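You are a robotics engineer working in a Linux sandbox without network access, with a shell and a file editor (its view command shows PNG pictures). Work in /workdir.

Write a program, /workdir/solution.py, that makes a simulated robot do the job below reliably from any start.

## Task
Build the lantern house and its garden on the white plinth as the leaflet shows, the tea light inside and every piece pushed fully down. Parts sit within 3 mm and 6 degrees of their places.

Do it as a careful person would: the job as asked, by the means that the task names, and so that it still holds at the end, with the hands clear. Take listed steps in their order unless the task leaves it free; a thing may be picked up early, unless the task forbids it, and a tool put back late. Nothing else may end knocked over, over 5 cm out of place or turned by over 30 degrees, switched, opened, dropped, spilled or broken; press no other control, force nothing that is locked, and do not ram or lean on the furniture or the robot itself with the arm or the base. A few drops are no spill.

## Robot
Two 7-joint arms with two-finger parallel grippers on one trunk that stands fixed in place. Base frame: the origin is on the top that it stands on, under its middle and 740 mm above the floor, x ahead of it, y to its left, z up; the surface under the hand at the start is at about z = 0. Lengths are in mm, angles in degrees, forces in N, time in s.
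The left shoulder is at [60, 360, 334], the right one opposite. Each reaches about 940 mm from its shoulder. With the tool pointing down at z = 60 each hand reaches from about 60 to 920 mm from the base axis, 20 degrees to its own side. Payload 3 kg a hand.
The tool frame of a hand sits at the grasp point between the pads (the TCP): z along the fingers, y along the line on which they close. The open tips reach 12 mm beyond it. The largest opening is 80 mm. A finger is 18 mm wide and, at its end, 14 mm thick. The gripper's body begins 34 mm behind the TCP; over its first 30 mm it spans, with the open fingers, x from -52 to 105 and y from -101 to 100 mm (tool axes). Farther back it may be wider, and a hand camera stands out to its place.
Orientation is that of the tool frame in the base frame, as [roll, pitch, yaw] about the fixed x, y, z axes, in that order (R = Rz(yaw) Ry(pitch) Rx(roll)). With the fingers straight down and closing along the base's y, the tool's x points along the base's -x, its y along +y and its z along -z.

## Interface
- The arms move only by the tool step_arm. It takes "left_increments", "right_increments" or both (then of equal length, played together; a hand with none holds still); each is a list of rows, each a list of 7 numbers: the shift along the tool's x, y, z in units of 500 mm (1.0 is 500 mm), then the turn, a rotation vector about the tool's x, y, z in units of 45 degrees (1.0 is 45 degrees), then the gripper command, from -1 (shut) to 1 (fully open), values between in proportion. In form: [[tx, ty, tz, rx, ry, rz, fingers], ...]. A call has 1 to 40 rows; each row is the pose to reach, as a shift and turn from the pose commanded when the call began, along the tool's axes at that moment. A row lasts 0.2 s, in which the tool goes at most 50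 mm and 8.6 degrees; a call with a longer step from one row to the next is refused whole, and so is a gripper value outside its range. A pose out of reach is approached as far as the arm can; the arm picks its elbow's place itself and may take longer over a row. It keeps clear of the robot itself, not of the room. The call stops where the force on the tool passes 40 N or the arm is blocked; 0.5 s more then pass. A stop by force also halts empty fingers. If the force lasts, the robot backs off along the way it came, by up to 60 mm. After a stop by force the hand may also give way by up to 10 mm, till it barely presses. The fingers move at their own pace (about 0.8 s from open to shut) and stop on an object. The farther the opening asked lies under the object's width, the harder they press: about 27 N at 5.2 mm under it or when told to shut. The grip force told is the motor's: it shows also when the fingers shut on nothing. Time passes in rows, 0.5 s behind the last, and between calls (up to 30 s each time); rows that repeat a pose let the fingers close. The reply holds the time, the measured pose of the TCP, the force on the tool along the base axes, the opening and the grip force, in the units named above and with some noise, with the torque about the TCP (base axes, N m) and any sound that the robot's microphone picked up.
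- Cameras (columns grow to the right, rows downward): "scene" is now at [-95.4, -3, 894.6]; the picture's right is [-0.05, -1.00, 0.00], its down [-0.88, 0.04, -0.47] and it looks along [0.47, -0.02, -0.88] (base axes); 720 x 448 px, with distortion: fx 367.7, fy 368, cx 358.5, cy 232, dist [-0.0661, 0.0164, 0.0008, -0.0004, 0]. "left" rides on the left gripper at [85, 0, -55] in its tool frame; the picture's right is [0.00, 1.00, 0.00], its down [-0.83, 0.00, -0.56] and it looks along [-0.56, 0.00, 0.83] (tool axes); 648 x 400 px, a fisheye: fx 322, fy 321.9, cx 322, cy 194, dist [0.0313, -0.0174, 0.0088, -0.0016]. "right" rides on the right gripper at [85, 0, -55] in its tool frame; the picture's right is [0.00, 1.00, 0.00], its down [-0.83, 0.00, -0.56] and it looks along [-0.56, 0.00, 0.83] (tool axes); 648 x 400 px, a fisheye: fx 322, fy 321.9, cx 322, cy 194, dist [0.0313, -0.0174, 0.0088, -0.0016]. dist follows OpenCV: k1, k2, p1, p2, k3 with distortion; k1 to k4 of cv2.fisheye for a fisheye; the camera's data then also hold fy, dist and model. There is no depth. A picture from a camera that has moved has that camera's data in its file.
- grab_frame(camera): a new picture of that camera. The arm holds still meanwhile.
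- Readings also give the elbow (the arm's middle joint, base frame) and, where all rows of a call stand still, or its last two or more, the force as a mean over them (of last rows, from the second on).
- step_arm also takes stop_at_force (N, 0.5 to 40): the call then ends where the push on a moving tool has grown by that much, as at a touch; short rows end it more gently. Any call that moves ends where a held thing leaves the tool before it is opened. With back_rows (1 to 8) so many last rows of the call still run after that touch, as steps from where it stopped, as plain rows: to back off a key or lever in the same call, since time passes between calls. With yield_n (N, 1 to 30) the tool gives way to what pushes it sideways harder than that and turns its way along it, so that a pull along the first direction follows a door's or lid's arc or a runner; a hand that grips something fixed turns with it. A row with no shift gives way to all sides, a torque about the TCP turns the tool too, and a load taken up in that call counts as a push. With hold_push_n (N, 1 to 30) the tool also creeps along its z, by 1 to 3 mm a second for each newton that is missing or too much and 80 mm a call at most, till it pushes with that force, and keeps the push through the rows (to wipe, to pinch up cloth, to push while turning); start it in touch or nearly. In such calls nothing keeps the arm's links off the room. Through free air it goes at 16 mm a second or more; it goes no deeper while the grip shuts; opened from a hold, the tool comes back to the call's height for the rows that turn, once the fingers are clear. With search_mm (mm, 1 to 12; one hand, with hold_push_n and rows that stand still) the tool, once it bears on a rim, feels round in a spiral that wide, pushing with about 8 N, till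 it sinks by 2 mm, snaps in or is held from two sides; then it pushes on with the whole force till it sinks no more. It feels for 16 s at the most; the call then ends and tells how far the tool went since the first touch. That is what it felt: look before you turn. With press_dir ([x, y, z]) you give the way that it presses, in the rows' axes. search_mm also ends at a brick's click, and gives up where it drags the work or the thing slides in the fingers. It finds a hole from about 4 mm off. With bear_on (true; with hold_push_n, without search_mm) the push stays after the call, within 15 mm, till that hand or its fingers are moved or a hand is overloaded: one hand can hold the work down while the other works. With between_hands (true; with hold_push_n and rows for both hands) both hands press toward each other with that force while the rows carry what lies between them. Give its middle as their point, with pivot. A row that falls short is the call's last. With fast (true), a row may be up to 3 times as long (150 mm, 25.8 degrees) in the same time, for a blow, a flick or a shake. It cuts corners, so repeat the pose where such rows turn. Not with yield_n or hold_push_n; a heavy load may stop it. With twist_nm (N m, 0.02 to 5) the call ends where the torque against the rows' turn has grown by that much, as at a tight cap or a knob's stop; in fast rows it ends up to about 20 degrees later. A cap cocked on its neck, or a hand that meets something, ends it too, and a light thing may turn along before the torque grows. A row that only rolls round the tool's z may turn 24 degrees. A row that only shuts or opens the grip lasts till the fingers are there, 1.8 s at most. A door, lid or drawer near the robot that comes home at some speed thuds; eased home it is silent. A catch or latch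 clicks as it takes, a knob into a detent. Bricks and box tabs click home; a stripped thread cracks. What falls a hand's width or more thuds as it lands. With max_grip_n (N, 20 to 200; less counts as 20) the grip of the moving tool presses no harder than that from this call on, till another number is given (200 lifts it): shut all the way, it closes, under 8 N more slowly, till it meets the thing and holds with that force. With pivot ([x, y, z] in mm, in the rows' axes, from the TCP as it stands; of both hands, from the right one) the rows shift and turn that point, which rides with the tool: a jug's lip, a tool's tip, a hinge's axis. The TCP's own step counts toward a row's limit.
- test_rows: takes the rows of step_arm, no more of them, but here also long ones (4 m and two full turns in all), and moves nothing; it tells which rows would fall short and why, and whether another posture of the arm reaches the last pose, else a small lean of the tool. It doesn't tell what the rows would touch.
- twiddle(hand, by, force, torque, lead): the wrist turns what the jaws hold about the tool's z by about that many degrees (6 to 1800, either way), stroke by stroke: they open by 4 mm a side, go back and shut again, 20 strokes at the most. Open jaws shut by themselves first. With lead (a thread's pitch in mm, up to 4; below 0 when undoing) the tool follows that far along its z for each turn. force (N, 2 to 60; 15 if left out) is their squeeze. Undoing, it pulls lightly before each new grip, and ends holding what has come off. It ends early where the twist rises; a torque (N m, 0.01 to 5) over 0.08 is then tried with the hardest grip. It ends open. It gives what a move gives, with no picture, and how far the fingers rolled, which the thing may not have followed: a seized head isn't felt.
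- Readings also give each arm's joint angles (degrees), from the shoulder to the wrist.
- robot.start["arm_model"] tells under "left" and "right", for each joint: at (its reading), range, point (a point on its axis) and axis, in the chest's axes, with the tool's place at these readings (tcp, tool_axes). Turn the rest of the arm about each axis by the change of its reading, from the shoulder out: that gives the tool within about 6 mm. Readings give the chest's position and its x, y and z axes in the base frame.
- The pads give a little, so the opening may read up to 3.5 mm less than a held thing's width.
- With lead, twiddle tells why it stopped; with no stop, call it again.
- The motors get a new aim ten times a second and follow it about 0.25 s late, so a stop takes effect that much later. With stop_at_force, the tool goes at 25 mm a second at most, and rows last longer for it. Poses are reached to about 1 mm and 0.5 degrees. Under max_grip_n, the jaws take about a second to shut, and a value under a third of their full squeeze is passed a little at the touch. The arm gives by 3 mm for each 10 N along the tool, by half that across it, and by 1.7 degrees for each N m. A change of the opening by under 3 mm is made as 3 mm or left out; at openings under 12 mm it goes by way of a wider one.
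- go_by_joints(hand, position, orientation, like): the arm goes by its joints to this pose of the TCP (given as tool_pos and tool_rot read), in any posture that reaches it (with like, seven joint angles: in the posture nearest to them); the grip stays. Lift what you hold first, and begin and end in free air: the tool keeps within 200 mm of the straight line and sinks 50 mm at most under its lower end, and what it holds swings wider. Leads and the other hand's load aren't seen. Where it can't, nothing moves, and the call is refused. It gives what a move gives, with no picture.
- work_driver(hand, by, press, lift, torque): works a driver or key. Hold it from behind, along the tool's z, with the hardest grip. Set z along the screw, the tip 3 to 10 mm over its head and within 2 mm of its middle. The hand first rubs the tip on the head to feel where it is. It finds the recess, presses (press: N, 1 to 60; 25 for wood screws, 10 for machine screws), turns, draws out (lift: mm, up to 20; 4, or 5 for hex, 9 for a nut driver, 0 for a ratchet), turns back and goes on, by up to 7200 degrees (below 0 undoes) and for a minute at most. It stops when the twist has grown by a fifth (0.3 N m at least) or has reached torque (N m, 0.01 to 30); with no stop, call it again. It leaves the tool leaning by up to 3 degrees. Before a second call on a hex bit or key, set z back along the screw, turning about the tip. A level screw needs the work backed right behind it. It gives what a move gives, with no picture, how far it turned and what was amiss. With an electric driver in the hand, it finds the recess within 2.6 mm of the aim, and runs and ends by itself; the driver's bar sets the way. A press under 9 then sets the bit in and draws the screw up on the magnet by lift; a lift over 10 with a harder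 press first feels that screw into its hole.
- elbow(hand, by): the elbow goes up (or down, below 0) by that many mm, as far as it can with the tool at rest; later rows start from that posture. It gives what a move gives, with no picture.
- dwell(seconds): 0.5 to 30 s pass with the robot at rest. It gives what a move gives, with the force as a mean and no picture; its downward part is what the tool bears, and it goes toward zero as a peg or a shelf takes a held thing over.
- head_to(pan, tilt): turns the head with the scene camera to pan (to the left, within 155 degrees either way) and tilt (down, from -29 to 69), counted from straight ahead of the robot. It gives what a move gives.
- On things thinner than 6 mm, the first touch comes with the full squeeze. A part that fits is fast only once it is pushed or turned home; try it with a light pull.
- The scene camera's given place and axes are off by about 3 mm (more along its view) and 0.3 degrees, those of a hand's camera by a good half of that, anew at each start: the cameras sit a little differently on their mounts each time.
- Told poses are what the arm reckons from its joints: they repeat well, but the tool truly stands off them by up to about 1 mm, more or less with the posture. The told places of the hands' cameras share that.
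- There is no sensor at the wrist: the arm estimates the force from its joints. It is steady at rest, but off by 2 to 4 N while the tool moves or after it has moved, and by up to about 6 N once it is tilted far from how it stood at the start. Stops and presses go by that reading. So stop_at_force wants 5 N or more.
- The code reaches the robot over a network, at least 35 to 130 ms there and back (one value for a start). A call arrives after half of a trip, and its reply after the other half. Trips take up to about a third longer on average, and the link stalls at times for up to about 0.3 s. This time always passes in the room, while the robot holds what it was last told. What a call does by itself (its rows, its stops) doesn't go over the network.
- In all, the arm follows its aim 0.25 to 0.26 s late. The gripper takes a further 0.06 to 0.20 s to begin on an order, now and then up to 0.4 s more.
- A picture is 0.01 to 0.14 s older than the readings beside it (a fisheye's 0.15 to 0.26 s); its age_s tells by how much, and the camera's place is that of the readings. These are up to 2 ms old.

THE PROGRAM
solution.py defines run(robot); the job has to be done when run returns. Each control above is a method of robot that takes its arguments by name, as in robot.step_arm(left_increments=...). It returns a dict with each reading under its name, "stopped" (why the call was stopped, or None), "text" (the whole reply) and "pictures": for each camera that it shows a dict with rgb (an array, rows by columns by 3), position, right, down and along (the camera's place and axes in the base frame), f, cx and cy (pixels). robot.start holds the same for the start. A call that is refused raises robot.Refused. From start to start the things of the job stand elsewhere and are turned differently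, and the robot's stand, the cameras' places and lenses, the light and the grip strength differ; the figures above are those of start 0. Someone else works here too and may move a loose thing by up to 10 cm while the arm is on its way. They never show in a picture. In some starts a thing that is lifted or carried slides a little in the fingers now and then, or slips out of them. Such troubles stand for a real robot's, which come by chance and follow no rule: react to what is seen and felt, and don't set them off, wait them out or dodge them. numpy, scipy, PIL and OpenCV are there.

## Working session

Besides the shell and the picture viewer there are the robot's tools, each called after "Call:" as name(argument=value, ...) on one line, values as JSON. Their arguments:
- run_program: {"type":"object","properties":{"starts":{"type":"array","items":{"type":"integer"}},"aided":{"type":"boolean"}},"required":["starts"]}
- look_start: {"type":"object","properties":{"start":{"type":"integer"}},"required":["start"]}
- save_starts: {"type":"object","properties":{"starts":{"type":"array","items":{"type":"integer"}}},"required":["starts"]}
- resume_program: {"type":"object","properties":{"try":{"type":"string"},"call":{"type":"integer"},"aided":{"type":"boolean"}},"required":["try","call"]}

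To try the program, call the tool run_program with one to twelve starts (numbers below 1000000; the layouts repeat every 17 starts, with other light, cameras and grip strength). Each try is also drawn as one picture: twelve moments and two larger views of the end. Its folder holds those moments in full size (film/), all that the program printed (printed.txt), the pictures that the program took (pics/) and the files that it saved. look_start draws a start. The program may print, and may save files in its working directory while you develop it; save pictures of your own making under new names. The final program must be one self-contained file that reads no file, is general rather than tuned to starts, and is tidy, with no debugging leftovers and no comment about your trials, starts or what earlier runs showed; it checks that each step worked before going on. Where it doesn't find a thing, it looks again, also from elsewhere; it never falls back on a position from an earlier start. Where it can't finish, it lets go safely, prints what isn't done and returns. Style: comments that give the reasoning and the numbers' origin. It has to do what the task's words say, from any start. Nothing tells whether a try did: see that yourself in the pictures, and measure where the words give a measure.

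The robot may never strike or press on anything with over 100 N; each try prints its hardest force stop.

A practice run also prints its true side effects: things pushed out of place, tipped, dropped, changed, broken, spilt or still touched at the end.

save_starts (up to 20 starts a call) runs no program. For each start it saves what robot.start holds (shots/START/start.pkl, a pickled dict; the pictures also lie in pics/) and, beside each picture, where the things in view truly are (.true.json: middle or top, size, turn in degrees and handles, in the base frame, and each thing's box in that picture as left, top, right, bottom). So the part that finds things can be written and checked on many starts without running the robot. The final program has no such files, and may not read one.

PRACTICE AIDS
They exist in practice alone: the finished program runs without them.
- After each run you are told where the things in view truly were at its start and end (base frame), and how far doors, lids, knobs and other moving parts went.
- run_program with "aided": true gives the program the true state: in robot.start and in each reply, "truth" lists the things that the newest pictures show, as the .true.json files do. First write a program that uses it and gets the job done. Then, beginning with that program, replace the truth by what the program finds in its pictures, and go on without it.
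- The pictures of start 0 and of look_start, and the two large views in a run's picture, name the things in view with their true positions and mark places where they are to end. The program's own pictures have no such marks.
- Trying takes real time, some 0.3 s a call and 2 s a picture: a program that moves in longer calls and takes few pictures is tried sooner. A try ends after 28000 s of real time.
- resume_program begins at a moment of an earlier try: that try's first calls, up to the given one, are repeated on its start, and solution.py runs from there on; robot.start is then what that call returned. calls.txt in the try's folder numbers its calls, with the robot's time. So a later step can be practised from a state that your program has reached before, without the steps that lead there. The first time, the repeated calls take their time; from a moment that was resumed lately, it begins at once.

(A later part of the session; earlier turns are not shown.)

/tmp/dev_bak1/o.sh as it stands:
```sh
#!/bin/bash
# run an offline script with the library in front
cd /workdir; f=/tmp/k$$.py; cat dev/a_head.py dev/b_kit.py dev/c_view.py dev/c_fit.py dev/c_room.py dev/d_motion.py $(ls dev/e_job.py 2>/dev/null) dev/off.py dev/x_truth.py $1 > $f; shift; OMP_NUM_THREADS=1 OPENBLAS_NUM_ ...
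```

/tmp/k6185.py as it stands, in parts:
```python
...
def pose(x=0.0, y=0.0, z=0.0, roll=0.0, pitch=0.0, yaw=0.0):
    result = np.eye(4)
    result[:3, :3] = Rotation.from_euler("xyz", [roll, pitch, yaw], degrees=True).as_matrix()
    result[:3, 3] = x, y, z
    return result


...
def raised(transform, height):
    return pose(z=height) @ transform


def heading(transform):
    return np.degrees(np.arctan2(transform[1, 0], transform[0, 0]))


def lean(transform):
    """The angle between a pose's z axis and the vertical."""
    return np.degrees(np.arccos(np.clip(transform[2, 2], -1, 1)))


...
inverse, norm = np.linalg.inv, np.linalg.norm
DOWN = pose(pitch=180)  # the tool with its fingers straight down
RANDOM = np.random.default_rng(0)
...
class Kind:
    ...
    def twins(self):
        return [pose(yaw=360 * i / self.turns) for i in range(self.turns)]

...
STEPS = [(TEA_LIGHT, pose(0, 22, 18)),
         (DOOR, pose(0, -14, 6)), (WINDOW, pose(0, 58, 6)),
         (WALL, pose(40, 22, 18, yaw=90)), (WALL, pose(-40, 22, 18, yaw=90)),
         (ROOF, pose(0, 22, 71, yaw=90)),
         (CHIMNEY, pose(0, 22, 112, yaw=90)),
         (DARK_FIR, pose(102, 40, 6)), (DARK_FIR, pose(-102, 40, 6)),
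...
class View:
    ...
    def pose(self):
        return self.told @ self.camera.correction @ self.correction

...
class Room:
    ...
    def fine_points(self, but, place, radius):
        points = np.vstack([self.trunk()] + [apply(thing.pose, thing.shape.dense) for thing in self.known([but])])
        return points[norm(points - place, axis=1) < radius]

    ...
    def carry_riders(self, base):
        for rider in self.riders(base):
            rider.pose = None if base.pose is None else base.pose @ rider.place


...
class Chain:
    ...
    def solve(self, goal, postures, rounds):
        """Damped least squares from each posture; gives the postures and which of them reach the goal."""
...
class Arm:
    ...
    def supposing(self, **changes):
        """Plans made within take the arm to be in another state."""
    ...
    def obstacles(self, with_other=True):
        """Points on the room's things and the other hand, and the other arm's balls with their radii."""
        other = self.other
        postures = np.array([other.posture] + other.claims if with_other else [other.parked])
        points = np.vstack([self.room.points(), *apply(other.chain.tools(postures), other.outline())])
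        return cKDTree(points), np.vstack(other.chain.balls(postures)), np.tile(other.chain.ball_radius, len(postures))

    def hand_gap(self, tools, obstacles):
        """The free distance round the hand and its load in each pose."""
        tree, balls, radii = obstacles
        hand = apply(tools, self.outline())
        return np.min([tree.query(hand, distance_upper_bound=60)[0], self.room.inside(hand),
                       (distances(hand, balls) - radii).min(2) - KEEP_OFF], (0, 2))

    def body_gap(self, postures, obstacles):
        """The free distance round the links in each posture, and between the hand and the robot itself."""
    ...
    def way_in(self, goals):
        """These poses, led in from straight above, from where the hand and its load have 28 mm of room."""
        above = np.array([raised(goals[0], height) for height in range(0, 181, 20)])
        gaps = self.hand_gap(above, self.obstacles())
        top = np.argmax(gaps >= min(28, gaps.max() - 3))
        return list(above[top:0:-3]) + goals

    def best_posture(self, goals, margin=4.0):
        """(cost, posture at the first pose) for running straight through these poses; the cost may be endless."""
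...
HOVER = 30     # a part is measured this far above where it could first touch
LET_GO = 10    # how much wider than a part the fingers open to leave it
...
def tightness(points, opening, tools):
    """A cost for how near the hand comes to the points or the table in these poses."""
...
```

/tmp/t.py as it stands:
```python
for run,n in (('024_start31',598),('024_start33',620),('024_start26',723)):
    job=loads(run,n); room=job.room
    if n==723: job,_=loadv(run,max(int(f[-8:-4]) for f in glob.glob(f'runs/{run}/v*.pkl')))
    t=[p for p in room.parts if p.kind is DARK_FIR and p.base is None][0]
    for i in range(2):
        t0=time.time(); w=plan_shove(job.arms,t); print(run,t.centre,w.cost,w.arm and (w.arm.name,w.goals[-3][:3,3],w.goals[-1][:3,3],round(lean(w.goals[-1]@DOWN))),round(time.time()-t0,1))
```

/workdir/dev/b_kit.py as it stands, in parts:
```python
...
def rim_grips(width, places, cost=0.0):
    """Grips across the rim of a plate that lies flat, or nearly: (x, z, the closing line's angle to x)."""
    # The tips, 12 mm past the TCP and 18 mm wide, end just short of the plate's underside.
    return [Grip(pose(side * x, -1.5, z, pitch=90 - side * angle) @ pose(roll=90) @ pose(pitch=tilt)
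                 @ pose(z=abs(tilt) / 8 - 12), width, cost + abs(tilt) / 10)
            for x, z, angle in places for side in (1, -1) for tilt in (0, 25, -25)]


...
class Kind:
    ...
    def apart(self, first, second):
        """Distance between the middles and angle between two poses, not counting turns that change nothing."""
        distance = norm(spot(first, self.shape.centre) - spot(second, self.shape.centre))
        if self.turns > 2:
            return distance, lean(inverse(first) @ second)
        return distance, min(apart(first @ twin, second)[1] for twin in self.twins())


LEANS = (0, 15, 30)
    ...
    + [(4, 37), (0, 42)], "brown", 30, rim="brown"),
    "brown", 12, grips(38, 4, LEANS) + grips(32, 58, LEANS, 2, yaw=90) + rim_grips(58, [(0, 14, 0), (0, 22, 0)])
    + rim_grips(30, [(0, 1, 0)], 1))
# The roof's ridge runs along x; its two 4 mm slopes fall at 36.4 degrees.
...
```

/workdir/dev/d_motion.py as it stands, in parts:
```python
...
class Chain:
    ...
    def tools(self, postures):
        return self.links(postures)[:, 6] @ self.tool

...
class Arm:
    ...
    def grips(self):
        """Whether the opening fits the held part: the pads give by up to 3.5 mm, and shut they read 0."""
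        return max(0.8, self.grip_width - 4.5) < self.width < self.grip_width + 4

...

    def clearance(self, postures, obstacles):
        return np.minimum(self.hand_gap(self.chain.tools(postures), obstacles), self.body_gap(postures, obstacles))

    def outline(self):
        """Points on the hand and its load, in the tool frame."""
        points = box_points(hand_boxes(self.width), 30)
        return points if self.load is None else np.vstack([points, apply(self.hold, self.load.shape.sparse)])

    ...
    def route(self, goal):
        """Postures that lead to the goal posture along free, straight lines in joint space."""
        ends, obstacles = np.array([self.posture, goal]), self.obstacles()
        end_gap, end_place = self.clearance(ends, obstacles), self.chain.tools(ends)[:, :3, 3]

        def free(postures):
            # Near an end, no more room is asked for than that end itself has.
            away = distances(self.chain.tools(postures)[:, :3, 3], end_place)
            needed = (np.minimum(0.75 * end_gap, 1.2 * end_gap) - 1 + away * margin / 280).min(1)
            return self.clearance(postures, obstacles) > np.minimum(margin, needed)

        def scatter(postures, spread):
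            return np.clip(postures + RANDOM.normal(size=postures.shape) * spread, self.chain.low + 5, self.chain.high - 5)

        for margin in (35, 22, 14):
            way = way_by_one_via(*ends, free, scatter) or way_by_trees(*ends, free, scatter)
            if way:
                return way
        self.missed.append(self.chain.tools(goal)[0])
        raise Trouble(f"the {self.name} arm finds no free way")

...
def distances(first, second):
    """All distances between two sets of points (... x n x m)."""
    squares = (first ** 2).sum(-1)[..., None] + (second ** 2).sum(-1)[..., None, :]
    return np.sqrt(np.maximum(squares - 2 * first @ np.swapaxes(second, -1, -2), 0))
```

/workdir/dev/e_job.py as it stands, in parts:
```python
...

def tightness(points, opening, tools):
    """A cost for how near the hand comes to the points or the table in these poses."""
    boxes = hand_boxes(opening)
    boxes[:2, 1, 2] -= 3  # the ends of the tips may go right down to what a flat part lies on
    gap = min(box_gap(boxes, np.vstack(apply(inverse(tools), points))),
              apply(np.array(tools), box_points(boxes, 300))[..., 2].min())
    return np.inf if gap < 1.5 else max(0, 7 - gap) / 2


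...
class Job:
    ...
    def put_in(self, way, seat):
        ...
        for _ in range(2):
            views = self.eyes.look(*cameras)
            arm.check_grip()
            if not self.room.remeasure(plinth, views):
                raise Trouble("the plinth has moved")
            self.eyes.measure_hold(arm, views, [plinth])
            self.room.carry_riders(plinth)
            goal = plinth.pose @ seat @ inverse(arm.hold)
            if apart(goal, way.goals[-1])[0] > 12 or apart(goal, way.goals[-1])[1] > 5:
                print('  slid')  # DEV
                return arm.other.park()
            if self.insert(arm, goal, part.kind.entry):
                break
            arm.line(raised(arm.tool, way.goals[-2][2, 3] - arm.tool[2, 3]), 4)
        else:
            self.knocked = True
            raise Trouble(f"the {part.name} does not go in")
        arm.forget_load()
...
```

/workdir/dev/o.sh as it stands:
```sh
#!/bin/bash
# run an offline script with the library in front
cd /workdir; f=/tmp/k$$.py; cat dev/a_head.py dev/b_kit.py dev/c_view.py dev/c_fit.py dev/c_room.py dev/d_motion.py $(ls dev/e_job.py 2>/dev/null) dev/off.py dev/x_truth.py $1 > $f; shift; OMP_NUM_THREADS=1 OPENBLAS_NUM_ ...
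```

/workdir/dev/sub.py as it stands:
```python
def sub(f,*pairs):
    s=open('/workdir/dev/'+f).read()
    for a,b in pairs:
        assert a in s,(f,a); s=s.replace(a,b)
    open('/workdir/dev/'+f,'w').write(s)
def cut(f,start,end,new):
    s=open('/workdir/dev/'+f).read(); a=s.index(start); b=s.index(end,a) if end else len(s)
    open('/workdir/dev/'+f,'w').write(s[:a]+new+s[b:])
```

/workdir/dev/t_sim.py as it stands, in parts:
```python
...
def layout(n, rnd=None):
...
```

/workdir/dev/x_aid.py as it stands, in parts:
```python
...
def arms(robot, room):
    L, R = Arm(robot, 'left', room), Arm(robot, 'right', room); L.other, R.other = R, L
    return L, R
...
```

```bash
cd /workdir; cat dev/t_sim.py > /tmp/t.py; cat >> /tmp/t.py <<'E'
def upto(job,i):
    room=job.room
    for kind,seat in STEPS[:i]:
        t=next(p for p in room.parts if p.kind is kind and p.base is not room.plinth); t.base,t.place=room.plinth,seat
    room.carry_riders(room.plinth); kind,seat=STEPS[i]
    return next(p for p in room.parts if p.kind is kind and p.base is not room.plinth),seat
def why(job,t,seat):
    room=job.room; S=room.plinth.pose@seat; pts=room.fine_points(t,S[:3,3],260); print(t.name,S[:2,3],round(heading(S)))
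    for g in t.kind.grips:
        hold=inverse(g.tool); sl=lean(hold@DOWN)
        for tw in t.kind.twins():
            tool=S@tw@g.tool; tight=tightness(pts,g.width+LET_GO,[raised(tool,h) for h in (0,20,45)])
            if tight==np.inf or sl>80: continue
            o=[]
            for arm in job.arms:
                with arm.supposing(load=t,hold=hold,width=g.width):
                    goals=arm.way_in([raised(tool,t.kind.entry+HOVER),tool]); c=arm.best_posture(goals)[0]
                    ch=arm.chain; Q,ok=ch.solve(tool,RANDOM.uniform(ch.low,ch.high,(300,7)),50)
                    o.append(f'{arm.name[0]} c{c:.0f} n{ok.sum()} gap{arm.body_gap(Q[ok],arm.obstacles()).max() if ok.any() else -99:.0f} up{goals[0][2,3]-tool[2,3]:.0f} h{arm.hand_gap(goals[0][None],arm.obstacles())[0]:.0f}')
            print('  w',g.width,'x',round(g.tool[0,3]),'sl',round(sl),'lean to',round(np.degrees(np.arctan2(-tool[1,2],-tool[0,2]))),'cam',round(heading(tool)),f't{tight:.1f}',' | '.join(o))
for n,i,pan in ((10,11,0),(10,12,90),(9,11,0),(4,9,90)):
    job=layout(n); job.room.head=pose(yaw=pan); why(job,*upto(job,i))
print(job.arms[0].chain.low,job.arms[0].chain.high)
E
dev/o.sh /tmp/t.py; sed -n '/^def upto/,/^for n,i/p' /tmp/t.py | head -n -1 > dev/t_why.py
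```

```text
picket fence [ 169.51 -156.63] -86
  w 58 x 0 sl 30 lean to -176 cam -176 t2.1 l cinf n78 gap-12 up82 h15 | r cinf n149 gap22 up122 h28
picket fence [162.82 -60.86] -86
picket fence [200.68 129.17] -145
  w 58 x 0 sl 30 lean to 125 cam 125 t0.0 l cinf n119 gap-1 up122 h28 | r cinf n168 gap-5 up42 h23
pale fir half [144.32 -91.21] -91
  w 32 x 0 sl 0 lean to 179 cam 179 t2.5 l cinf n104 gap30 up96 h8 | r cinf n127 gap-1 up96 h8
  w 32 x 0 sl 15 lean to -1 cam 179 t2.3 l cinf n128 gap17 up96 h21 | r cinf n170 gap17 up96 h21
[-164.  -99. -164.    6. -164.  -33. -209.] [164.  99. 164. 174. 164. 179. 119.]
```

```bash
cd /workdir; PYTHONPATH=dev python3 - <<'E'
from sub import *
sub('b_kit.py', ('''"brown", 12, grips(38, 4, LEANS) + grips(32, 58, LEANS, 2, yaw=90) + rim_grips(58, [(0, 14, 0), (0, 22, 0)])
    + rim_grips(30, [(0, 1, 0)], 1))''', '''"brown", 12, grips(42, 4, (10, 13), 0, 19) + grips(42, 4, (6,), 0, 23)  # these keep the hand between roof and fir
    + grips(32, 58, LEANS, 2, yaw=90) + rim_grips(58, [(0, 14, 0), (0, 22, 0)]) + rim_grips(30, [(0, 1, 0)], 1))'''))
cut('d_motion.py', "    def clearance(self", "    def outline(", "")
cut('d_motion.py', "        end_gap, end_place = self.clearance", "        self.missed.append(self.chain", '''        end_place = self.chain.tools(ends)[:, :3, 3]

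        def gaps(postures):
            return np.c_[self.hand_gap(self.chain.tools(postures), obstacles), self.body_gap(postures, obstacles)]

        def free(postures):
            # Near an end, no more room is asked for than that end itself has.
            away = distances(self.chain.tools(postures)[:, :3, 3], end_place)[..., None]
            needed = (np.minimum(0.75 * end_gaps, 1.2 * end_gaps) - 1 + away * margins / 280).min(1)
            return (gaps(postures) > np.minimum(margins, needed)).all(1)

        def scatter(postures, spread):
            return np.clip(postures + RANDOM.normal(size=postures.shape) * spread, self.chain.low + 5, self.chain.high - 5)

        # The hand needs 35 mm, as the points on it lie 30 mm apart; the links' balls make do with less.
        end_gaps = gaps(ends)
        for search, margins in ((way_by_one_via, (35, 30)), (way_by_one_via, (35, 15)),
                                (way_by_trees, (35, 12)), (way_by_trees, (30, 8)), (way_by_trees, (30, 5))):
            way = search(*ends, free, scatter)
            if way:
                return way
''')
sub('e_job.py', ("def tightness(points, opening, tools):", "def tightness(points, opening, tools, least=1.5):"), ("np.inf if gap < 1.5 else", "np.inf if gap < least else"),
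('''            if apart(goal, way.goals[-1])[0] > 12 or apart(goal, way.goals[-1])[1] > 5:
''', '''            distance, angle = apart(goal, way.goals[-1])
            tight = tightness(self.room.fine_points(part, goal[:3, 3], 260), arm.width + LET_GO, [goal], 0.3)
            if distance > 12 or angle > 5 or tight == np.inf:
'''))
E
cat dev/t_sim.py dev/t_why.py > /tmp/t.py; cat >> /tmp/t.py <<'E'
for n,i,pan in ((10,11,0),(10,12,90),(10,12,-90),(9,11,0),(4,9,0),(4,9,-90),(6,9,0)):
    job=layout(n); job.room.head=pose(yaw=pan); why(job,*upto(job,i))
E
dev/o.sh /tmp/t.py | sed 's/lean to/to/'
```

```text
picket fence [ 169.51 -156.63] -86
  w 4 x 19 sl 10 to -86 cam 94 t2.6 l cinf n137 gap7 up42 h17 | r cinf n160 gap33 up82 h38
  w 4 x 19 sl 10 to -86 cam -86 t2.6 l cinf n102 gap7 up42 h8 | r cinf n155 gap15 up122 h29
  w 4 x 23 sl 6 to -86 cam 94 t2.1 l c5 n139 gap13 up42 h18 | r c14 n171 gap36 up82 h38
  w 4 x 23 sl 6 to -86 cam -86 t2.1 l c6 n103 gap13 up42 h10 | r c20 n160 gap17 up122 h36
  w 58 x 0 sl 30 to -176 cam -176 t2.1 l cinf n91 gap-12 up82 h15 | r cinf n153 gap22 up122 h28
picket fence [162.82 -60.86] -86
  w 4 x 19 sl 10 to 94 cam -86 t2.6 l c3 n200 gap57 up82 h32 | r c5 n149 gap53 up82 h32
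  w 4 x 19 sl 10 to 94 cam 94 t2.6 l c4 n151 gap57 up82 h32 | r c3 n169 gap53 up82 h32
  w 4 x 19 sl 13 to 94 cam -86 t2.7 l c3 n193 gap62 up82 h32 | r c6 n168 gap55 up82 h32
  w 4 x 19 sl 13 to 94 cam 94 t2.7 l c4 n176 gap62 up82 h32 | r c3 n170 gap55 up82 h32
  w 4 x 23 sl 6 to 94 cam -86 t2.1 l c3 n203 gap53 up82 h32 | r c3 n158 gap50 up82 h32
  w 4 x 23 sl 6 to 94 cam 94 t2.1 l c2 n169 gap53 up62 h28 | r c3 n224 gap49 up62 h28
picket fence [162.82 -60.86] -86
  w 4 x 19 sl 10 to 94 cam -86 t2.6 l c8 n205 gap57 up82 h32 | r c5 n167 gap57 up82 h32
  w 4 x 19 sl 10 to 94 cam 94 t2.6 l c2 n160 gap57 up82 h32 | r c3 n169 gap57 up82 h32
  w 4 x 19 sl 13 to 94 cam -86 t2.7 l c3 n206 gap62 up82 h32 | r c3 n144 gap56 up82 h32
  w 4 x 19 sl 13 to 94 cam 94 t2.7 l c2 n161 gap62 up82 h32 | r c3 n172 gap60 up82 h32
  w 4 x 23 sl 6 to 94 cam -86 t2.1 l c3 n210 gap53 up82 h32 | r c4 n164 gap53 up82 h32
  w 4 x 23 sl 6 to 94 cam 94 t2.1 l c2 n175 gap53 up62 h28 | r c4 n209 gap53 up62 h28
picket fence [200.68 129.17] -145
  w 4 x 19 sl 10 to -145 cam 35 t2.6 l c16 n165 gap50 up82 h38 | r c1 n173 gap54 up82 h38
  w 4 x 19 sl 10 to -145 cam -145 t2.6 l c17 n191 gap50 up82 h38 | r c1 n165 gap54 up82 h38
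  w 4 x 19 sl 13 to -145 cam 35 t2.7 l c7 n187 gap53 up82 h38 | r c1 n148 gap59 up82 h38
  w 4 x 19 sl 13 to -145 cam -145 t2.7 l c14 n176 gap53 up82 h38 | r c1 n176 gap59 up82 h38
  w 4 x 23 sl 6 to -145 cam 35 t2.1 l cinf n161 gap47 up82 h38 | r c2 n129 gap50 up82 h38
  w 4 x 23 sl 6 to -145 cam -145 t2.1 l c12 n165 gap50 up62 h28 | r c1 n133 gap50 up62 h28
  w 58 x 0 sl 30 to 125 cam 125 t0.0 l cinf n124 gap-1 up122 h28 | r cinf n131 gap-5 up42 h23
pale fir half [144.32 -91.21] -91
  w 32 x 0 sl 0 to 179 cam 179 t0.0 l cinf n96 gap35 up96 h30 | r cinf n138 gap50 up96 h30
  w 32 x 0 sl 15 to -1 cam 179 t2.3 l c2 n127 gap17 up96 h30 | r c6 n154 gap17 up96 h30
  w 32 x 0 sl 15 to 179 cam 179 t0.0 l cinf n90 gap-18 up216 h32 | r cinf n93 gap13 up216 h32
  w 32 x 0 sl 30 to 179 cam -1 t2.5 l cinf n141 gap-13 up276 h21 | r cinf n196 gap0 up276 h21
  w 32 x 0 sl 30 to 179 cam 179 t2.5 l cinf n54 gap-53 up276 h21 | r cinf n179 gap0 up276 h21
pale fir half [144.32 -91.21] -91
  w 32 x 0 sl 0 to 179 cam 179 t2.2 l cinf n98 gap29 up96 h30 | r cinf n121 gap50 up96 h30
  w 32 x 0 sl 15 to -1 cam 179 t2.3 l cinf n131 gap17 up96 h30 | r c6 n154 gap17 up96 h30
  w 32 x 0 sl 30 to 179 cam -1 t0.0 l cinf n132 gap-18 up276 h16 | r c13 n192 gap5 up276 h16
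pale fir half [196.61 -34.92] -77
  w 32 x 0 sl 0 to -167 cam -167 t0.0 l c4 n92 gap50 up96 h30 | r c3 n183 gap50 up96 h30
  w 32 x 0 sl 15 to 13 cam -167 t2.3 l c2 n124 gap17 up96 h30 | r c2 n146 gap17 up96 h30
  w 32 x 0 sl 15 to -167 cam -167 t0.0 l c8 n109 gap15 up96 h31 | r c8 n171 gap55 up96 h31
  w 32 x 0 sl 30 to -167 cam 13 t0.0 l c7 n157 gap6 up96 h31 | r c8 n213 gap6 up96 h31
  w 32 x 0 sl 30 to -167 cam -167 t0.0 l cinf n145 gap6 up96 h31 | r cinf n170 gap6 up96 h31
```

```bash
cd /workdir; ls; ls dev; wc -l dev/*.py; cat dev/mk.sh; cat dev/o.sh
```

```text
dev
pics
runs
shots
solution.py
start0
L.sh
a_head.py
b_kit.py
base0.py
c_fit.py
c_room.py
c_view.py
d_motion.py
e1.py
e2.py
e3.py
e4.py
e5.py
e6.py
e7.py
e7b.py
e8.py
e9.py
e_job.py
ins.py
mk.sh
o.sh
off.py
sub.py
t1.py
t_find.py
t_hold.py
t_replay.py
t_sim.py
t_why.py
vis.py
x_aid.py
x_aided.py
x_log.py
x_resume.py
x_truth.py
    87 dev/a_head.py
   297 dev/b_kit.py
    51 dev/base0.py
   210 dev/c_fit.py
   220 dev/c_room.py
   157 dev/c_view.py
   423 dev/d_motion.py
    10 dev/e1.py
    30 dev/e2.py
    35 dev/e3.py
    23 dev/e4.py
    62 dev/e5.py
    39 dev/e6.py
    12 dev/e7.py
     6 dev/e7b.py
    29 dev/e8.py
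    15 dev/e9.py
   681 dev/e_job.py
    17 dev/ins.py
   143 dev/off.py
     8 dev/sub.py
     9 dev/t1.py
    14 dev/t_find.py
    31 dev/t_hold.py
    41 dev/t_replay.py
    86 dev/t_sim.py
    20 dev/t_why.py
    45 dev/vis.py
    29 dev/x_aid.py
    16 dev/x_aided.py
   113 dev/x_log.py
    14 dev/x_resume.py
    17 dev/x_truth.py
  2990 total
#!/bin/bash
cd /workdir; cat dev/a_head.py dev/b_kit.py dev/c_view.py dev/c_fit.py dev/c_room.py dev/d_motion.py dev/e_job.py dev/x_truth.py dev/x_log.py "$@" > solution.py; python3 -c "import solution" && wc -l solution.py
#!/bin/bash
# run an offline script with the library in front
cd /workdir; f=/tmp/k$$.py; cat dev/a_head.py dev/b_kit.py dev/c_view.py dev/c_fit.py dev/c_room.py dev/d_motion.py $(ls dev/e_job.py 2>/dev/null) dev/off.py dev/x_truth.py $1 > $f; shift; OMP_NUM_THREADS=1 OPENBLAS_NUM_THREADS=1 python3 $f "$@"; rm $f
```

```bash
cd /workdir; cat dev/e_job.py | head -420
```

```text
# ---------------------------------------------------------------------------
# Planning: which arm takes a part, with which grip, and how it sets it in
# ---------------------------------------------------------------------------

STANDOFF = 55  # the hand camera has all of a part in sight from this far before the grip
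HOVER = 30     # a part is measured this far above where it could first touch
LET_GO = 10    # how much wider than a part the fingers open to leave it
PASSING = 20   # the cost of passing a part to the other hand; an easy way costs about 2, a very tight one 10


@dataclass
class Way:
    """A straight run of one hand through some poses, and the posture that it begins in."""
    cost: float = np.inf
    posture: np.ndarray = None
    goals: list = None
    arm: Arm = None
    hold: np.ndarray = None  # the part's pose in the tool frame at the last pose
    width: float = 0.0
    opening: float = 0.0


def cheapest(ways):
    return min(ways, key=lambda way: way.cost, default=Way())


def tightness(points, opening, tools, least=1.5):
    """A cost for how near the hand comes to the points or the table in these poses."""
    boxes = hand_boxes(opening)
    boxes[:2, 1, 2] -= 3  # the ends of the tips may go right down to what a flat part lies on
    gap = min(box_gap(boxes, np.vstack(apply(inverse(tools), points))),
              apply(np.array(tools), box_points(boxes, 300))[..., 2].min())
    return np.inf if gap < least else max(0, 7 - gap) / 2


def roomy_grips(room, part, place):
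    """(cost, grip, opening) for each grip that there is room for round the part in this place, the best first."""
    points, found = room.fine_points(part, spot(place, part.shape.centre), 260), []
    for grip in itertools.chain(*map(part.kind.twin_grips, part.kind.grips)):
        tool = place @ grip.tool
        if lean(tool @ DOWN) < 65:
            passed = [tool @ pose(z=-back) for back in (0, 15, 30, STANDOFF)] + [raised(tool, 20), raised(tool, 45)]
            # 10 mm a side forgive any error of measurement; 4 mm still do where there is no room.
            tight, opening = min((tightness(points, opening, passed) + cost, opening)
                                 for cost, opening in enumerate([min(grip.width + 20, 80), grip.width + 8]))
            if tight < np.inf:
                found.append((tight + grip.cost + lean(tool @ DOWN) / 30, grip, opening))
    return sorted(found, key=lambda entry: entry[0])


def way_to_take(arm, part, cost, grip, opening):
    tool = part.pose @ grip.tool
    with arm.supposing(width=opening):
        goals = arm.way_in([tool @ pose(z=-STANDOFF), tool])
        strain, posture = arm.best_posture(goals)
    return Way(cost + strain, posture, goals, arm, inverse(grip.tool), grip.width, opening)


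def way_to_seat(arm, part, hold, width, seat):
    """The way to set a part into its seat. Pushed from the side or off its middle, it would swing in the fingers."""
    ways, seat = [], arm.room.plinth.pose @ seat
    slant, lever = lean(hold @ DOWN), norm(inverse(hold)[:2, 3])
    if slant > (75 if lever < 12 else 55):
        return Way()
    points = arm.room.fine_points(part, seat[:3, 3], 260)
    for twin in part.kind.twins():
        tool = seat @ twin @ inverse(hold)
        tight = tightness(points, width + LET_GO, [raised(tool, height) for height in (0, 20, 45)])
        if tight < np.inf:
            with arm.supposing(load=part, hold=hold, width=width):
                goals = arm.way_in([raised(tool, part.kind.entry + HOVER), tool])
                cost, posture = arm.best_posture(goals)
            ways.append(Way(cost + tight + slant / 8 + lever / 10, posture, goals, arm, hold @ inverse(twin), width))
    return cheapest(ways)


def seating_grips(arm, part, seat):
    """(cost, grip) for each grip with which this arm can set the part into its seat."""
    with arm.other.supposing(posture=arm.other.parked, load=None):
        costs = [way_to_seat(arm, part, inverse(grip.tool), grip.width, seat).cost for grip in part.kind.grips]
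    return [(cost + grip.cost, twin) for cost, grip in zip(costs, part.kind.grips) if cost < np.inf
            for twin in part.kind.twin_grips(grip)]


def ways_to_pass(giver, part, hold, width, wanted):
    """The giver's way to a meeting in free air, and the taker's way there to one of the wanted grips."""
    room, best, choices = giver.room, (Way(), Way()), []
    giver_hand = box_points(np.vstack([hand_boxes(width), hand_boxes(width + LET_GO)[:4]]), 6)
    for cost, grip in wanted:
        taken = hold @ grip.tool  # the taker's tool in the giver's frame
        passed = [taken @ pose(z=-back) for back in (0, 25, STANDOFF)] + [raised(taken, 25), raised(taken, STANDOFF)]
        gap = box_gap(hand_boxes(grip.width + 20), np.vstack(apply(inverse(passed), giver_hand)))
        if gap > 3:
            choices.append((cost + max(0, 12 - gap) / 2, grip, taken[:3, 2]))
    # Best low and over bare table, where a part that slips does no harm.
    places = np.array(list(itertools.product((250, 320, 390), (-160, -80, 0, 80, 160), (170, 230, 300))), float)
    dislikes = places[:, 2] / 100 - np.minimum(cKDTree(room.points()[:, :2]).query(places[:, :2])[0], 60) / 40
    for cost, grip, toward in sorted(choices, key=lambda choice: choice[0])[:4]:
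        # Both hands slant down alike toward the meeting, each from its own side.
        meeting = frame([0, 0, 0], toward - [0, 0, 1], -toward - [-0.01, 0, 1])
        level = frame([0, 0, 0], np.array([0, giver.side, 0]), [0, 0, 1])
        for i in RANDOM.permutation(len(places))[:24]:
            if cost + dislikes[i] + 7 < best[1].cost:
                yaw, roll = RANDOM.normal(size=2) * 25
                tool = pose(*places[i], yaw=yaw) @ level @ pose(yaw=roll) @ inverse(meeting)
                best = min(best, meet(giver, part, hold, width, tool, grip, cost + dislikes[i]), key=lambda ways: ways[1].cost)
    return best


def meet(giver, part, hold, width, tool, grip, cost):
    taker, goal, opening = giver.other, tool @ hold @ grip.tool, grip.width + 20
    with giver.supposing(load=part, hold=hold, width=width), taker.supposing(posture=taker.parked, width=opening):
        given = Way(*giver.best_posture([tool, tool @ pose(z=-STANDOFF)], 25), [tool], giver)
        if given.cost == np.inf or taker.hand_gap(goal[None], taker.obstacles(False))[0] < 25:
            return Way(), Way()
        with giver.supposing(posture=given.posture):
            goals = [goal @ pose(z=-STANDOFF - 50), goal @ pose(z=-STANDOFF), goal]
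            taking, posture = taker.best_posture(goals, 15)
    return given, Way(cost + given.cost + taking, posture, goals, taker, inverse(grip.tool), grip.width, opening)


def plan_pick(arms, part, seat):
    """The best way to take a part: to seat it, else to pass it on, else at least to lay it down elsewhere."""
    best, takes = Way(), []
    for choice, arm in itertools.product(roomy_grips(arms[0].room, part, part.pose), arms):
        if choice[0] + 2 < best.cost:
            with arm.other.supposing(posture=arm.other.parked):
                way = way_to_take(arm, part, *choice)
                if way.cost + 1 < best.cost:
                    takes.append(way)
                    onward = way_to_seat(arm, part, way.hold, way.width, seat)
                    best = cheapest([best, replace(way, cost=way.cost + onward.cost)])
    takes = sorted((way for way in takes if way.cost + PASSING < best.cost), key=lambda way: way.cost)[:12]
    wanted = {arm: seating_grips(arm.other, part, seat) for arm in arms if takes}
    if takes and best.cost == np.inf and not any(wanted.values()):
        raise Trouble(f"there was no room to set the {part.name} in")
    for way in takes:
        if way.cost + PASSING < best.cost:
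            onward = ways_to_pass(way.arm, part, way.hold, way.width, wanted[way.arm])[1]
            best = cheapest([best, replace(way, cost=way.cost + PASSING + min(onward.cost - 10, 30))])
    return best


def plan_shove(arms, part):
    """A way for the shut fingers to push a part by its edge toward where there is more room."""
    room = arms[0].room
    place = room.settled(part, np.array([part.pose]), at_rest=False)[0]
    own = apply(place, part.shape.dense)
    points = room.fine_points(part, part.centre, 320)
    standing = cKDTree(np.vstack([room.trunk(), points[points[:, 2] > own[:, 2].min() + 3]]))
    choices, best = [], Way()
    for bearing in np.arange(0, 360, 20) + 20 * RANDOM.random():
        ahead = pose(yaw=bearing)[:3, 0]
        gaps = standing.query(own + np.arange(0, 61, 5)[:, None, None] * ahead)[0]
        # It may slide along what it touches now, but not run into anything more.
        touching = (gaps < 3).sum(1)
        last = np.argmax(np.r_[touching > 1.3 * touching[0] + 3, True]) - 1
        if last >= 3 and room.on_table(own + (5 * last + 50) * ahead).all():
            then = roomy_grips(room, part, pose(*5 * last * ahead) @ place)
            choices.append((np.mean(300 / (gaps[last] + 10)) + 12 / (1 + len(then)), bearing, 5 * last))
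    for (cost, bearing, length), _ in itertools.product(sorted(choices), range(80)):
        aside = RANDOM.normal() * part.shape.radius / 4
        lane = pose(*part.centre[:2], yaw=bearing) @ pose(y=aside)
        local = apply(inverse(lane), own)
        rear = local[np.argsort(local[:, 0] + 100 * np.maximum(np.abs(local[:, 1]) - 6, 0))[:15]]
        # The shut tips start 5 mm behind the part and 2 mm above its underside.
        tool = pose(pitch=RANDOM.normal() * 20, yaw=RANDOM.random() * 360) @ DOWN
        tips = apply(tool, box_points(hand_boxes(0)[:2], 300))
        tips = tips[np.argsort(tips[:, 2])[:8]]
        tool = lane @ pose(rear[0, 0] - 5 - tips[:, 0].max(), -tips[:4, 1].mean(), rear[:, 2].min() + 2 - tips[0, 2]) @ tool
        passed = [raised(tool, HOVER)] + [pose(*lane[:3, 0] * (length + 10) * share) @ tool for share in (0, 0.5, 1)]
        cost += (abs(aside) / 10 + lean(tool @ DOWN) / 20 + tightness(own, 0, passed[:2])
                 + tightness(points, 0, [raised(tool, -2) for tool in passed]))
        for arm in arms:
            if cost + 2 < best.cost:
                with arm.supposing(width=0), arm.other.supposing(posture=arm.other.parked):
                    goals = arm.way_in(passed)
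                    strain, posture = arm.best_posture(goals)
                best = cheapest([best, Way(cost + strain, posture, goals, arm)])
    return best


# ---------------------------------------------------------------------------
# Looking
# ---------------------------------------------------------------------------

# The pads fix a part's place across them and its turn against them; it can slide and swing between them.
IN_HAND = (4, 0.6, 4, 1.5, 6, 1.5)
# A hand camera makes out a part up to about 150 mm from where it aims, so these spots cover the table.
SPOTS = [(x, y, 30.0) for x, y in ((200, 300), (420, -300), (420, 300), (200, -300), (400, 0), (180, 0),
                                   (560, -430), (560, 430), (330, -560), (330, 560))]


class Eyes:
    def __init__(self, robot, room, arms):
        self.robot, self.room, self.arms = robot, room, arms
        self.cameras = {name: Camera(name, picture) for name, picture in robot.start["pictures"].items()}

    def look(self, *names):
        """Views of these cameras. The wait lets the arms settle and outlasts a picture's age."""
        self.arms[0].call(self.robot.dwell, seconds=0.5)
        views = []
        for name in names:
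            picture = self.robot.grab_frame(camera=name)["pictures"][name]
            robot = [shape for arm in self.arms for shape in arm.shapes(picture["position"], arm.name == name)]
            views.append(View(self.cameras[name], picture, robot + [(HEAD_SHAPE, self.room.head)]))
        return views

    def aim(self, arm, points, ranges, slopes, dislike, thing=None):
        """Brings a hand camera to where it has the points in sight; dislike rates the direction toward it."""
        middle, other = points.mean(0), arm.other
        points = points[::len(points) // 14 + 1]
        screens = cKDTree(np.vstack([self.room.fine_points(thing, middle, 450),
                                     apply(other.tool, box_points(hand_boxes(other.width), 6))]))
        choices = []
        for distance, slope, bearing in itertools.product(ranges, slopes, range(0, 360, 20)):
            toward = pose(pitch=-slope, yaw=bearing)[:3, 0]
            eye = middle + distance * toward
            sight = points[:, None] + unit(eye - points)[:, None] * np.arange(9, distance - 60, 6)[:, None]
            hidden = np.isfinite(screens.query(sight, distance_upper_bound=4.5)[0]).any(1).mean()
            cost = (dislike(toward) + 6 * hidden + distance / 100 + abs(slope - slopes[0]) / 20
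                    + norm(eye[:2] - arm.chain.point[0, :2]) / 500)
            # With the picture upside down the hand is upright, and above the line of sight.
            choices.append((cost, frame(eye, -toward, np.cross(toward, [0, 0, 1])) @ inverse(arm.mount)))
        choices.sort(key=lambda choice: choice[0])
        gaps, ways = arm.hand_gap(np.array([tool for _, tool in choices]), arm.obstacles()), [Way()] * 2
        for (cost, tool), gap in zip(choices, gaps):
            if gap > 30 and cost + 0.6 < ways[1].cost:
                strain, posture = arm.best_posture([tool], 28)
                ways = sorted(ways + [Way(cost + strain / 2, posture)], key=lambda way: way.cost)
        for way in ways[:4]:
            with contextlib.suppress(Trouble):
                if way.cost < np.inf:
                    arm.travel(way.posture)
                    return True
        return False

    def views_round(self, arm, points, count, ranges, slopes, dislike=lambda toward: 0, thing=None):
        """Views of the points from up to so many sides."""
        views = []
        arm.other.park()
        for _ in range(count):
            taken = [unit((view.eye - points.mean(0))[:2]) for view in views]
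            if self.aim(arm, points, ranges, slopes,
                        lambda toward: dislike(toward) + sum(4 * max(0, unit(toward[:2]) @ old) for old in taken), thing):
                views += self.look(arm.name)
        return views

    def close_views(self, points, *how, **more):
        """Such views by the empty hand that is best placed for them."""
        for arm in sorted(self.arms, key=lambda arm: -arm.side * points[:, 1].mean()):
            views = [] if arm.load else self.views_round(arm, points, *how, **more)
            if views:
                return views
        return []

    def turn_head(self, pan):
        self.arms[0].call(self.robot.head_to, pan=pan, tilt=63)
        self.room.head = pose(yaw=pan)

    def overview(self):
        for arm in sorted(self.arms, key=lambda arm: arm.load is not None):
            arm.park()
        if heading(self.room.head):
            self.turn_head(0)
        return self.look("scene")

    def survey(self):
        """Clears the scene camera's view, finds everything and calibrates the cameras."""
        room = self.room
        for arm in self.arms:
            arm.move(raised(arm.tool, max(0, 370 - arm.tool[2, 3])))
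        for arm in self.arms:
            arm.travel(arm.parked)
        self.turn_head(0)
        scene = self.look("scene")
        room.find_table(*scene)
        for base in [base for base in room.bases if not room.remeasure(base, scene, anywhere=True)]:
            self.find(base)
        room.floor = 120.0  # the loose parts are not known yet, but none is taller
        self.calibrate(scene)
        loose = [part for part in room.parts if part.base is None]
        for part in [part for part in loose if not room.remeasure(part, scene, anywhere=True)]:
            with contextlib.suppress(Trouble):  # it is sought again when its turn comes
                self.find(part)
        room.floor = 0.0

    def calibrate(self, views):
        """The plinth, seen from all round, tells how each camera sits on its mount."""
        room, plinth = self.room, self.room.plinth
        for arm in self.arms:
            views = views + self.views_round(arm, plinth.points, 3, (270, 310), (56, 66), thing=plinth)
        doubts = {camera: camera.doubt for camera in self.cameras.values()}
        doubts.update({view: np.array([0.5, 0.5, 0.5, 0.05, 0.05, 0.05]) for view in views})
        room.remeasure(plinth, views)
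        for _ in range(2):
            adjust(room.backdrops(views, [plinth]), {plinth: (plinth.pose, ON_TABLE)}, doubts)
        if not judge(plinth, room.backdrops(views, [plinth])).good:
            for camera in self.cameras.values():
                camera.correction = np.eye(4)
            raise Trouble("the views of the plinth do not agree")
        for camera in self.cameras.values():
            camera.doubt = np.array([1, 1, 1, 0.1, 0.1, 0.1]) * (0.8 if camera.fisheye else 2)
        for base in room.bases[1:]:
            room.remeasure(base, views[:1])

    def refresh(self):
        """Checks from above that all is where it was, and follows up what is not."""
        room, scene = self.room, self.overview()
        for base in room.bases:
            if base.pose is None or not (room.stays(base, scene) or room.remeasure(base, scene, anywhere=True)):
                self.find(base)
        for part in [part for part in room.known(room.bases) if not part.held and not room.stays(part, scene)]:
            with contextlib.suppress(Trouble):
                self.examine(part)

    def inspect(self):
        """Checks from all round that the parts on the plinth still sit in their places."""
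        plinth = self.room.plinth
        views = self.close_views(spot(plinth.pose, [0, 0, 50])[None], 4, (290, 330, 370), (42, 52, 62))
        for part in self.room.riders(plinth):
            if views and self.room.sits(part, views) is False:
                self.examine(part)

    def examine(self, part):
        """Measures a part from close by, and seeks it if it is gone. Gives the views that show it."""
        if part.base is not None:
            normal = part.pose[:3, 1]
            for count in (1, 3):
                views = self.close_views(part.points, count, (200, 250, 300), (50, 38, 62),
                                         lambda toward: -3 * abs(toward @ normal), part)
                sits = self.room.sits(part, views) if views else None
                if sits or (sits is None and count > 1):
                    return views
            part.base = None
        return (part.pose is not None and self.track(part)) or self.find(part)

    def track(self, thing):
        """Close views of a thing, moved on till it lies where they aim; none if it is not in sight."""
        ranges = np.add((170, 220, 270), thing.shape.radius)
        for _ in range(3):
            aim, views = thing.centre, self.close_views(thing.points, 2, ranges, (44, 56, 68), thing=thing)
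            if not views or self.room.locate(thing, views, anywhere=True).edges < 0.45:
                break
            if norm(thing.centre - aim) < 50 and self.room.remeasure(thing, views):
                return views
        return []

    def find(self, thing):
        """Seeks a thing where the scene camera suspects it, then with a hand camera all over the table."""
        room, floor = self.room, self.room.floor
        spots = sorted(SPOTS, key=lambda place: 0 if thing.pose is None else norm(place - thing.centre))
        room.floor = max(floor, 70)  # lying about unseen, a part may be as tall as that
        try:
            for place in [None, *spots]:
                thing.pose = None
                views = self.close_views(np.array([place]), 2, (330, 420), (62, 74)) if place else self.overview()
                if views and room.locate(thing, views, anywhere=True).edges > 0.35:
                    views = self.track(thing)
                    if views:
                        return views
        finally:
            room.floor = floor
        thing.pose = None
        room.carry_riders(thing)
        raise Trouble(f"the {thing.name} is not to be seen")

    def measure_hold(self, arm, views, also=()):
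        """Finds how the part lies in the fingers now, since it may have slid. Other things are fitted along."""
        part, results = arm.load, []
        backdrops = self.room.backdrops(views, [part, *also])
        patches, behind = Patches([(part.shape, np.eye(4))], 450), [backdrop.with_things(also) for backdrop in backdrops]

        def consider(guess):
            part.pose = guess
            loose = {part: (arm.tool, IN_HAND), **{thing: (thing.pose, ON_TABLE) for thing in also}}
            results.append((fit(backdrops, loose)[part], part.pose))
            results.sort(key=lambda result: -result[0].merit)

        consider(arm.tool @ arm.hold)
        for spread in (1, 2.5, 4):
            if results[0][0].edges < 0.8:
                consider(climb(patches, behind, arm.tool @ arm.hold, arm.tool, np.multiply(spread, (3, 0, 3, 0, 6, 0))))
        for _ in range(6):  # the two edges of a rim can be mistaken for each other, so the fit starts again near by
            if results[0][0].edges < 0.8:
                consider(arm.tool @ twist(0.4 * RANDOM.normal(size=6) * IN_HAND) @ inverse(arm.tool) @ results[0][1])
        verdict, part.pose = results[0]
        self.verdict = verdict  # DEV
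        if not verdict.good:
            raise Trouble(f"the {part.name} is not to be made out in the fingers")
        arm.hold = inverse(arm.tool) @ part.pose


# ---------------------------------------------------------------------------
# The job
# ---------------------------------------------------------------------------

class Job:
    def __init__(self, robot):
        self.robot, self.room = robot, Room()
        left, right = self.arms = [Arm(robot, name, self.room) for name in ("left", "right")]
        left.other, right.other = right, left
        self.eyes = Eyes(robot, self.room, self.arms)
        self.knocked = False  # whether what stands on the plinth may have been knocked since it was checked

    def open_steps(self):
        seated = self.room.riders(self.room.plinth)
        return [(kind, seat) for kind, seat in STEPS if not any(part.place is seat for part in seated)]

    def persist(self, action, tries):
        for remaining in reversed(range(tries)):
            try:
                return action()
            except (Trouble, self.robot.Refused) as trouble:
                if not remaining:
                    raise
                print(f"Trying again, as {trouble}.")
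```

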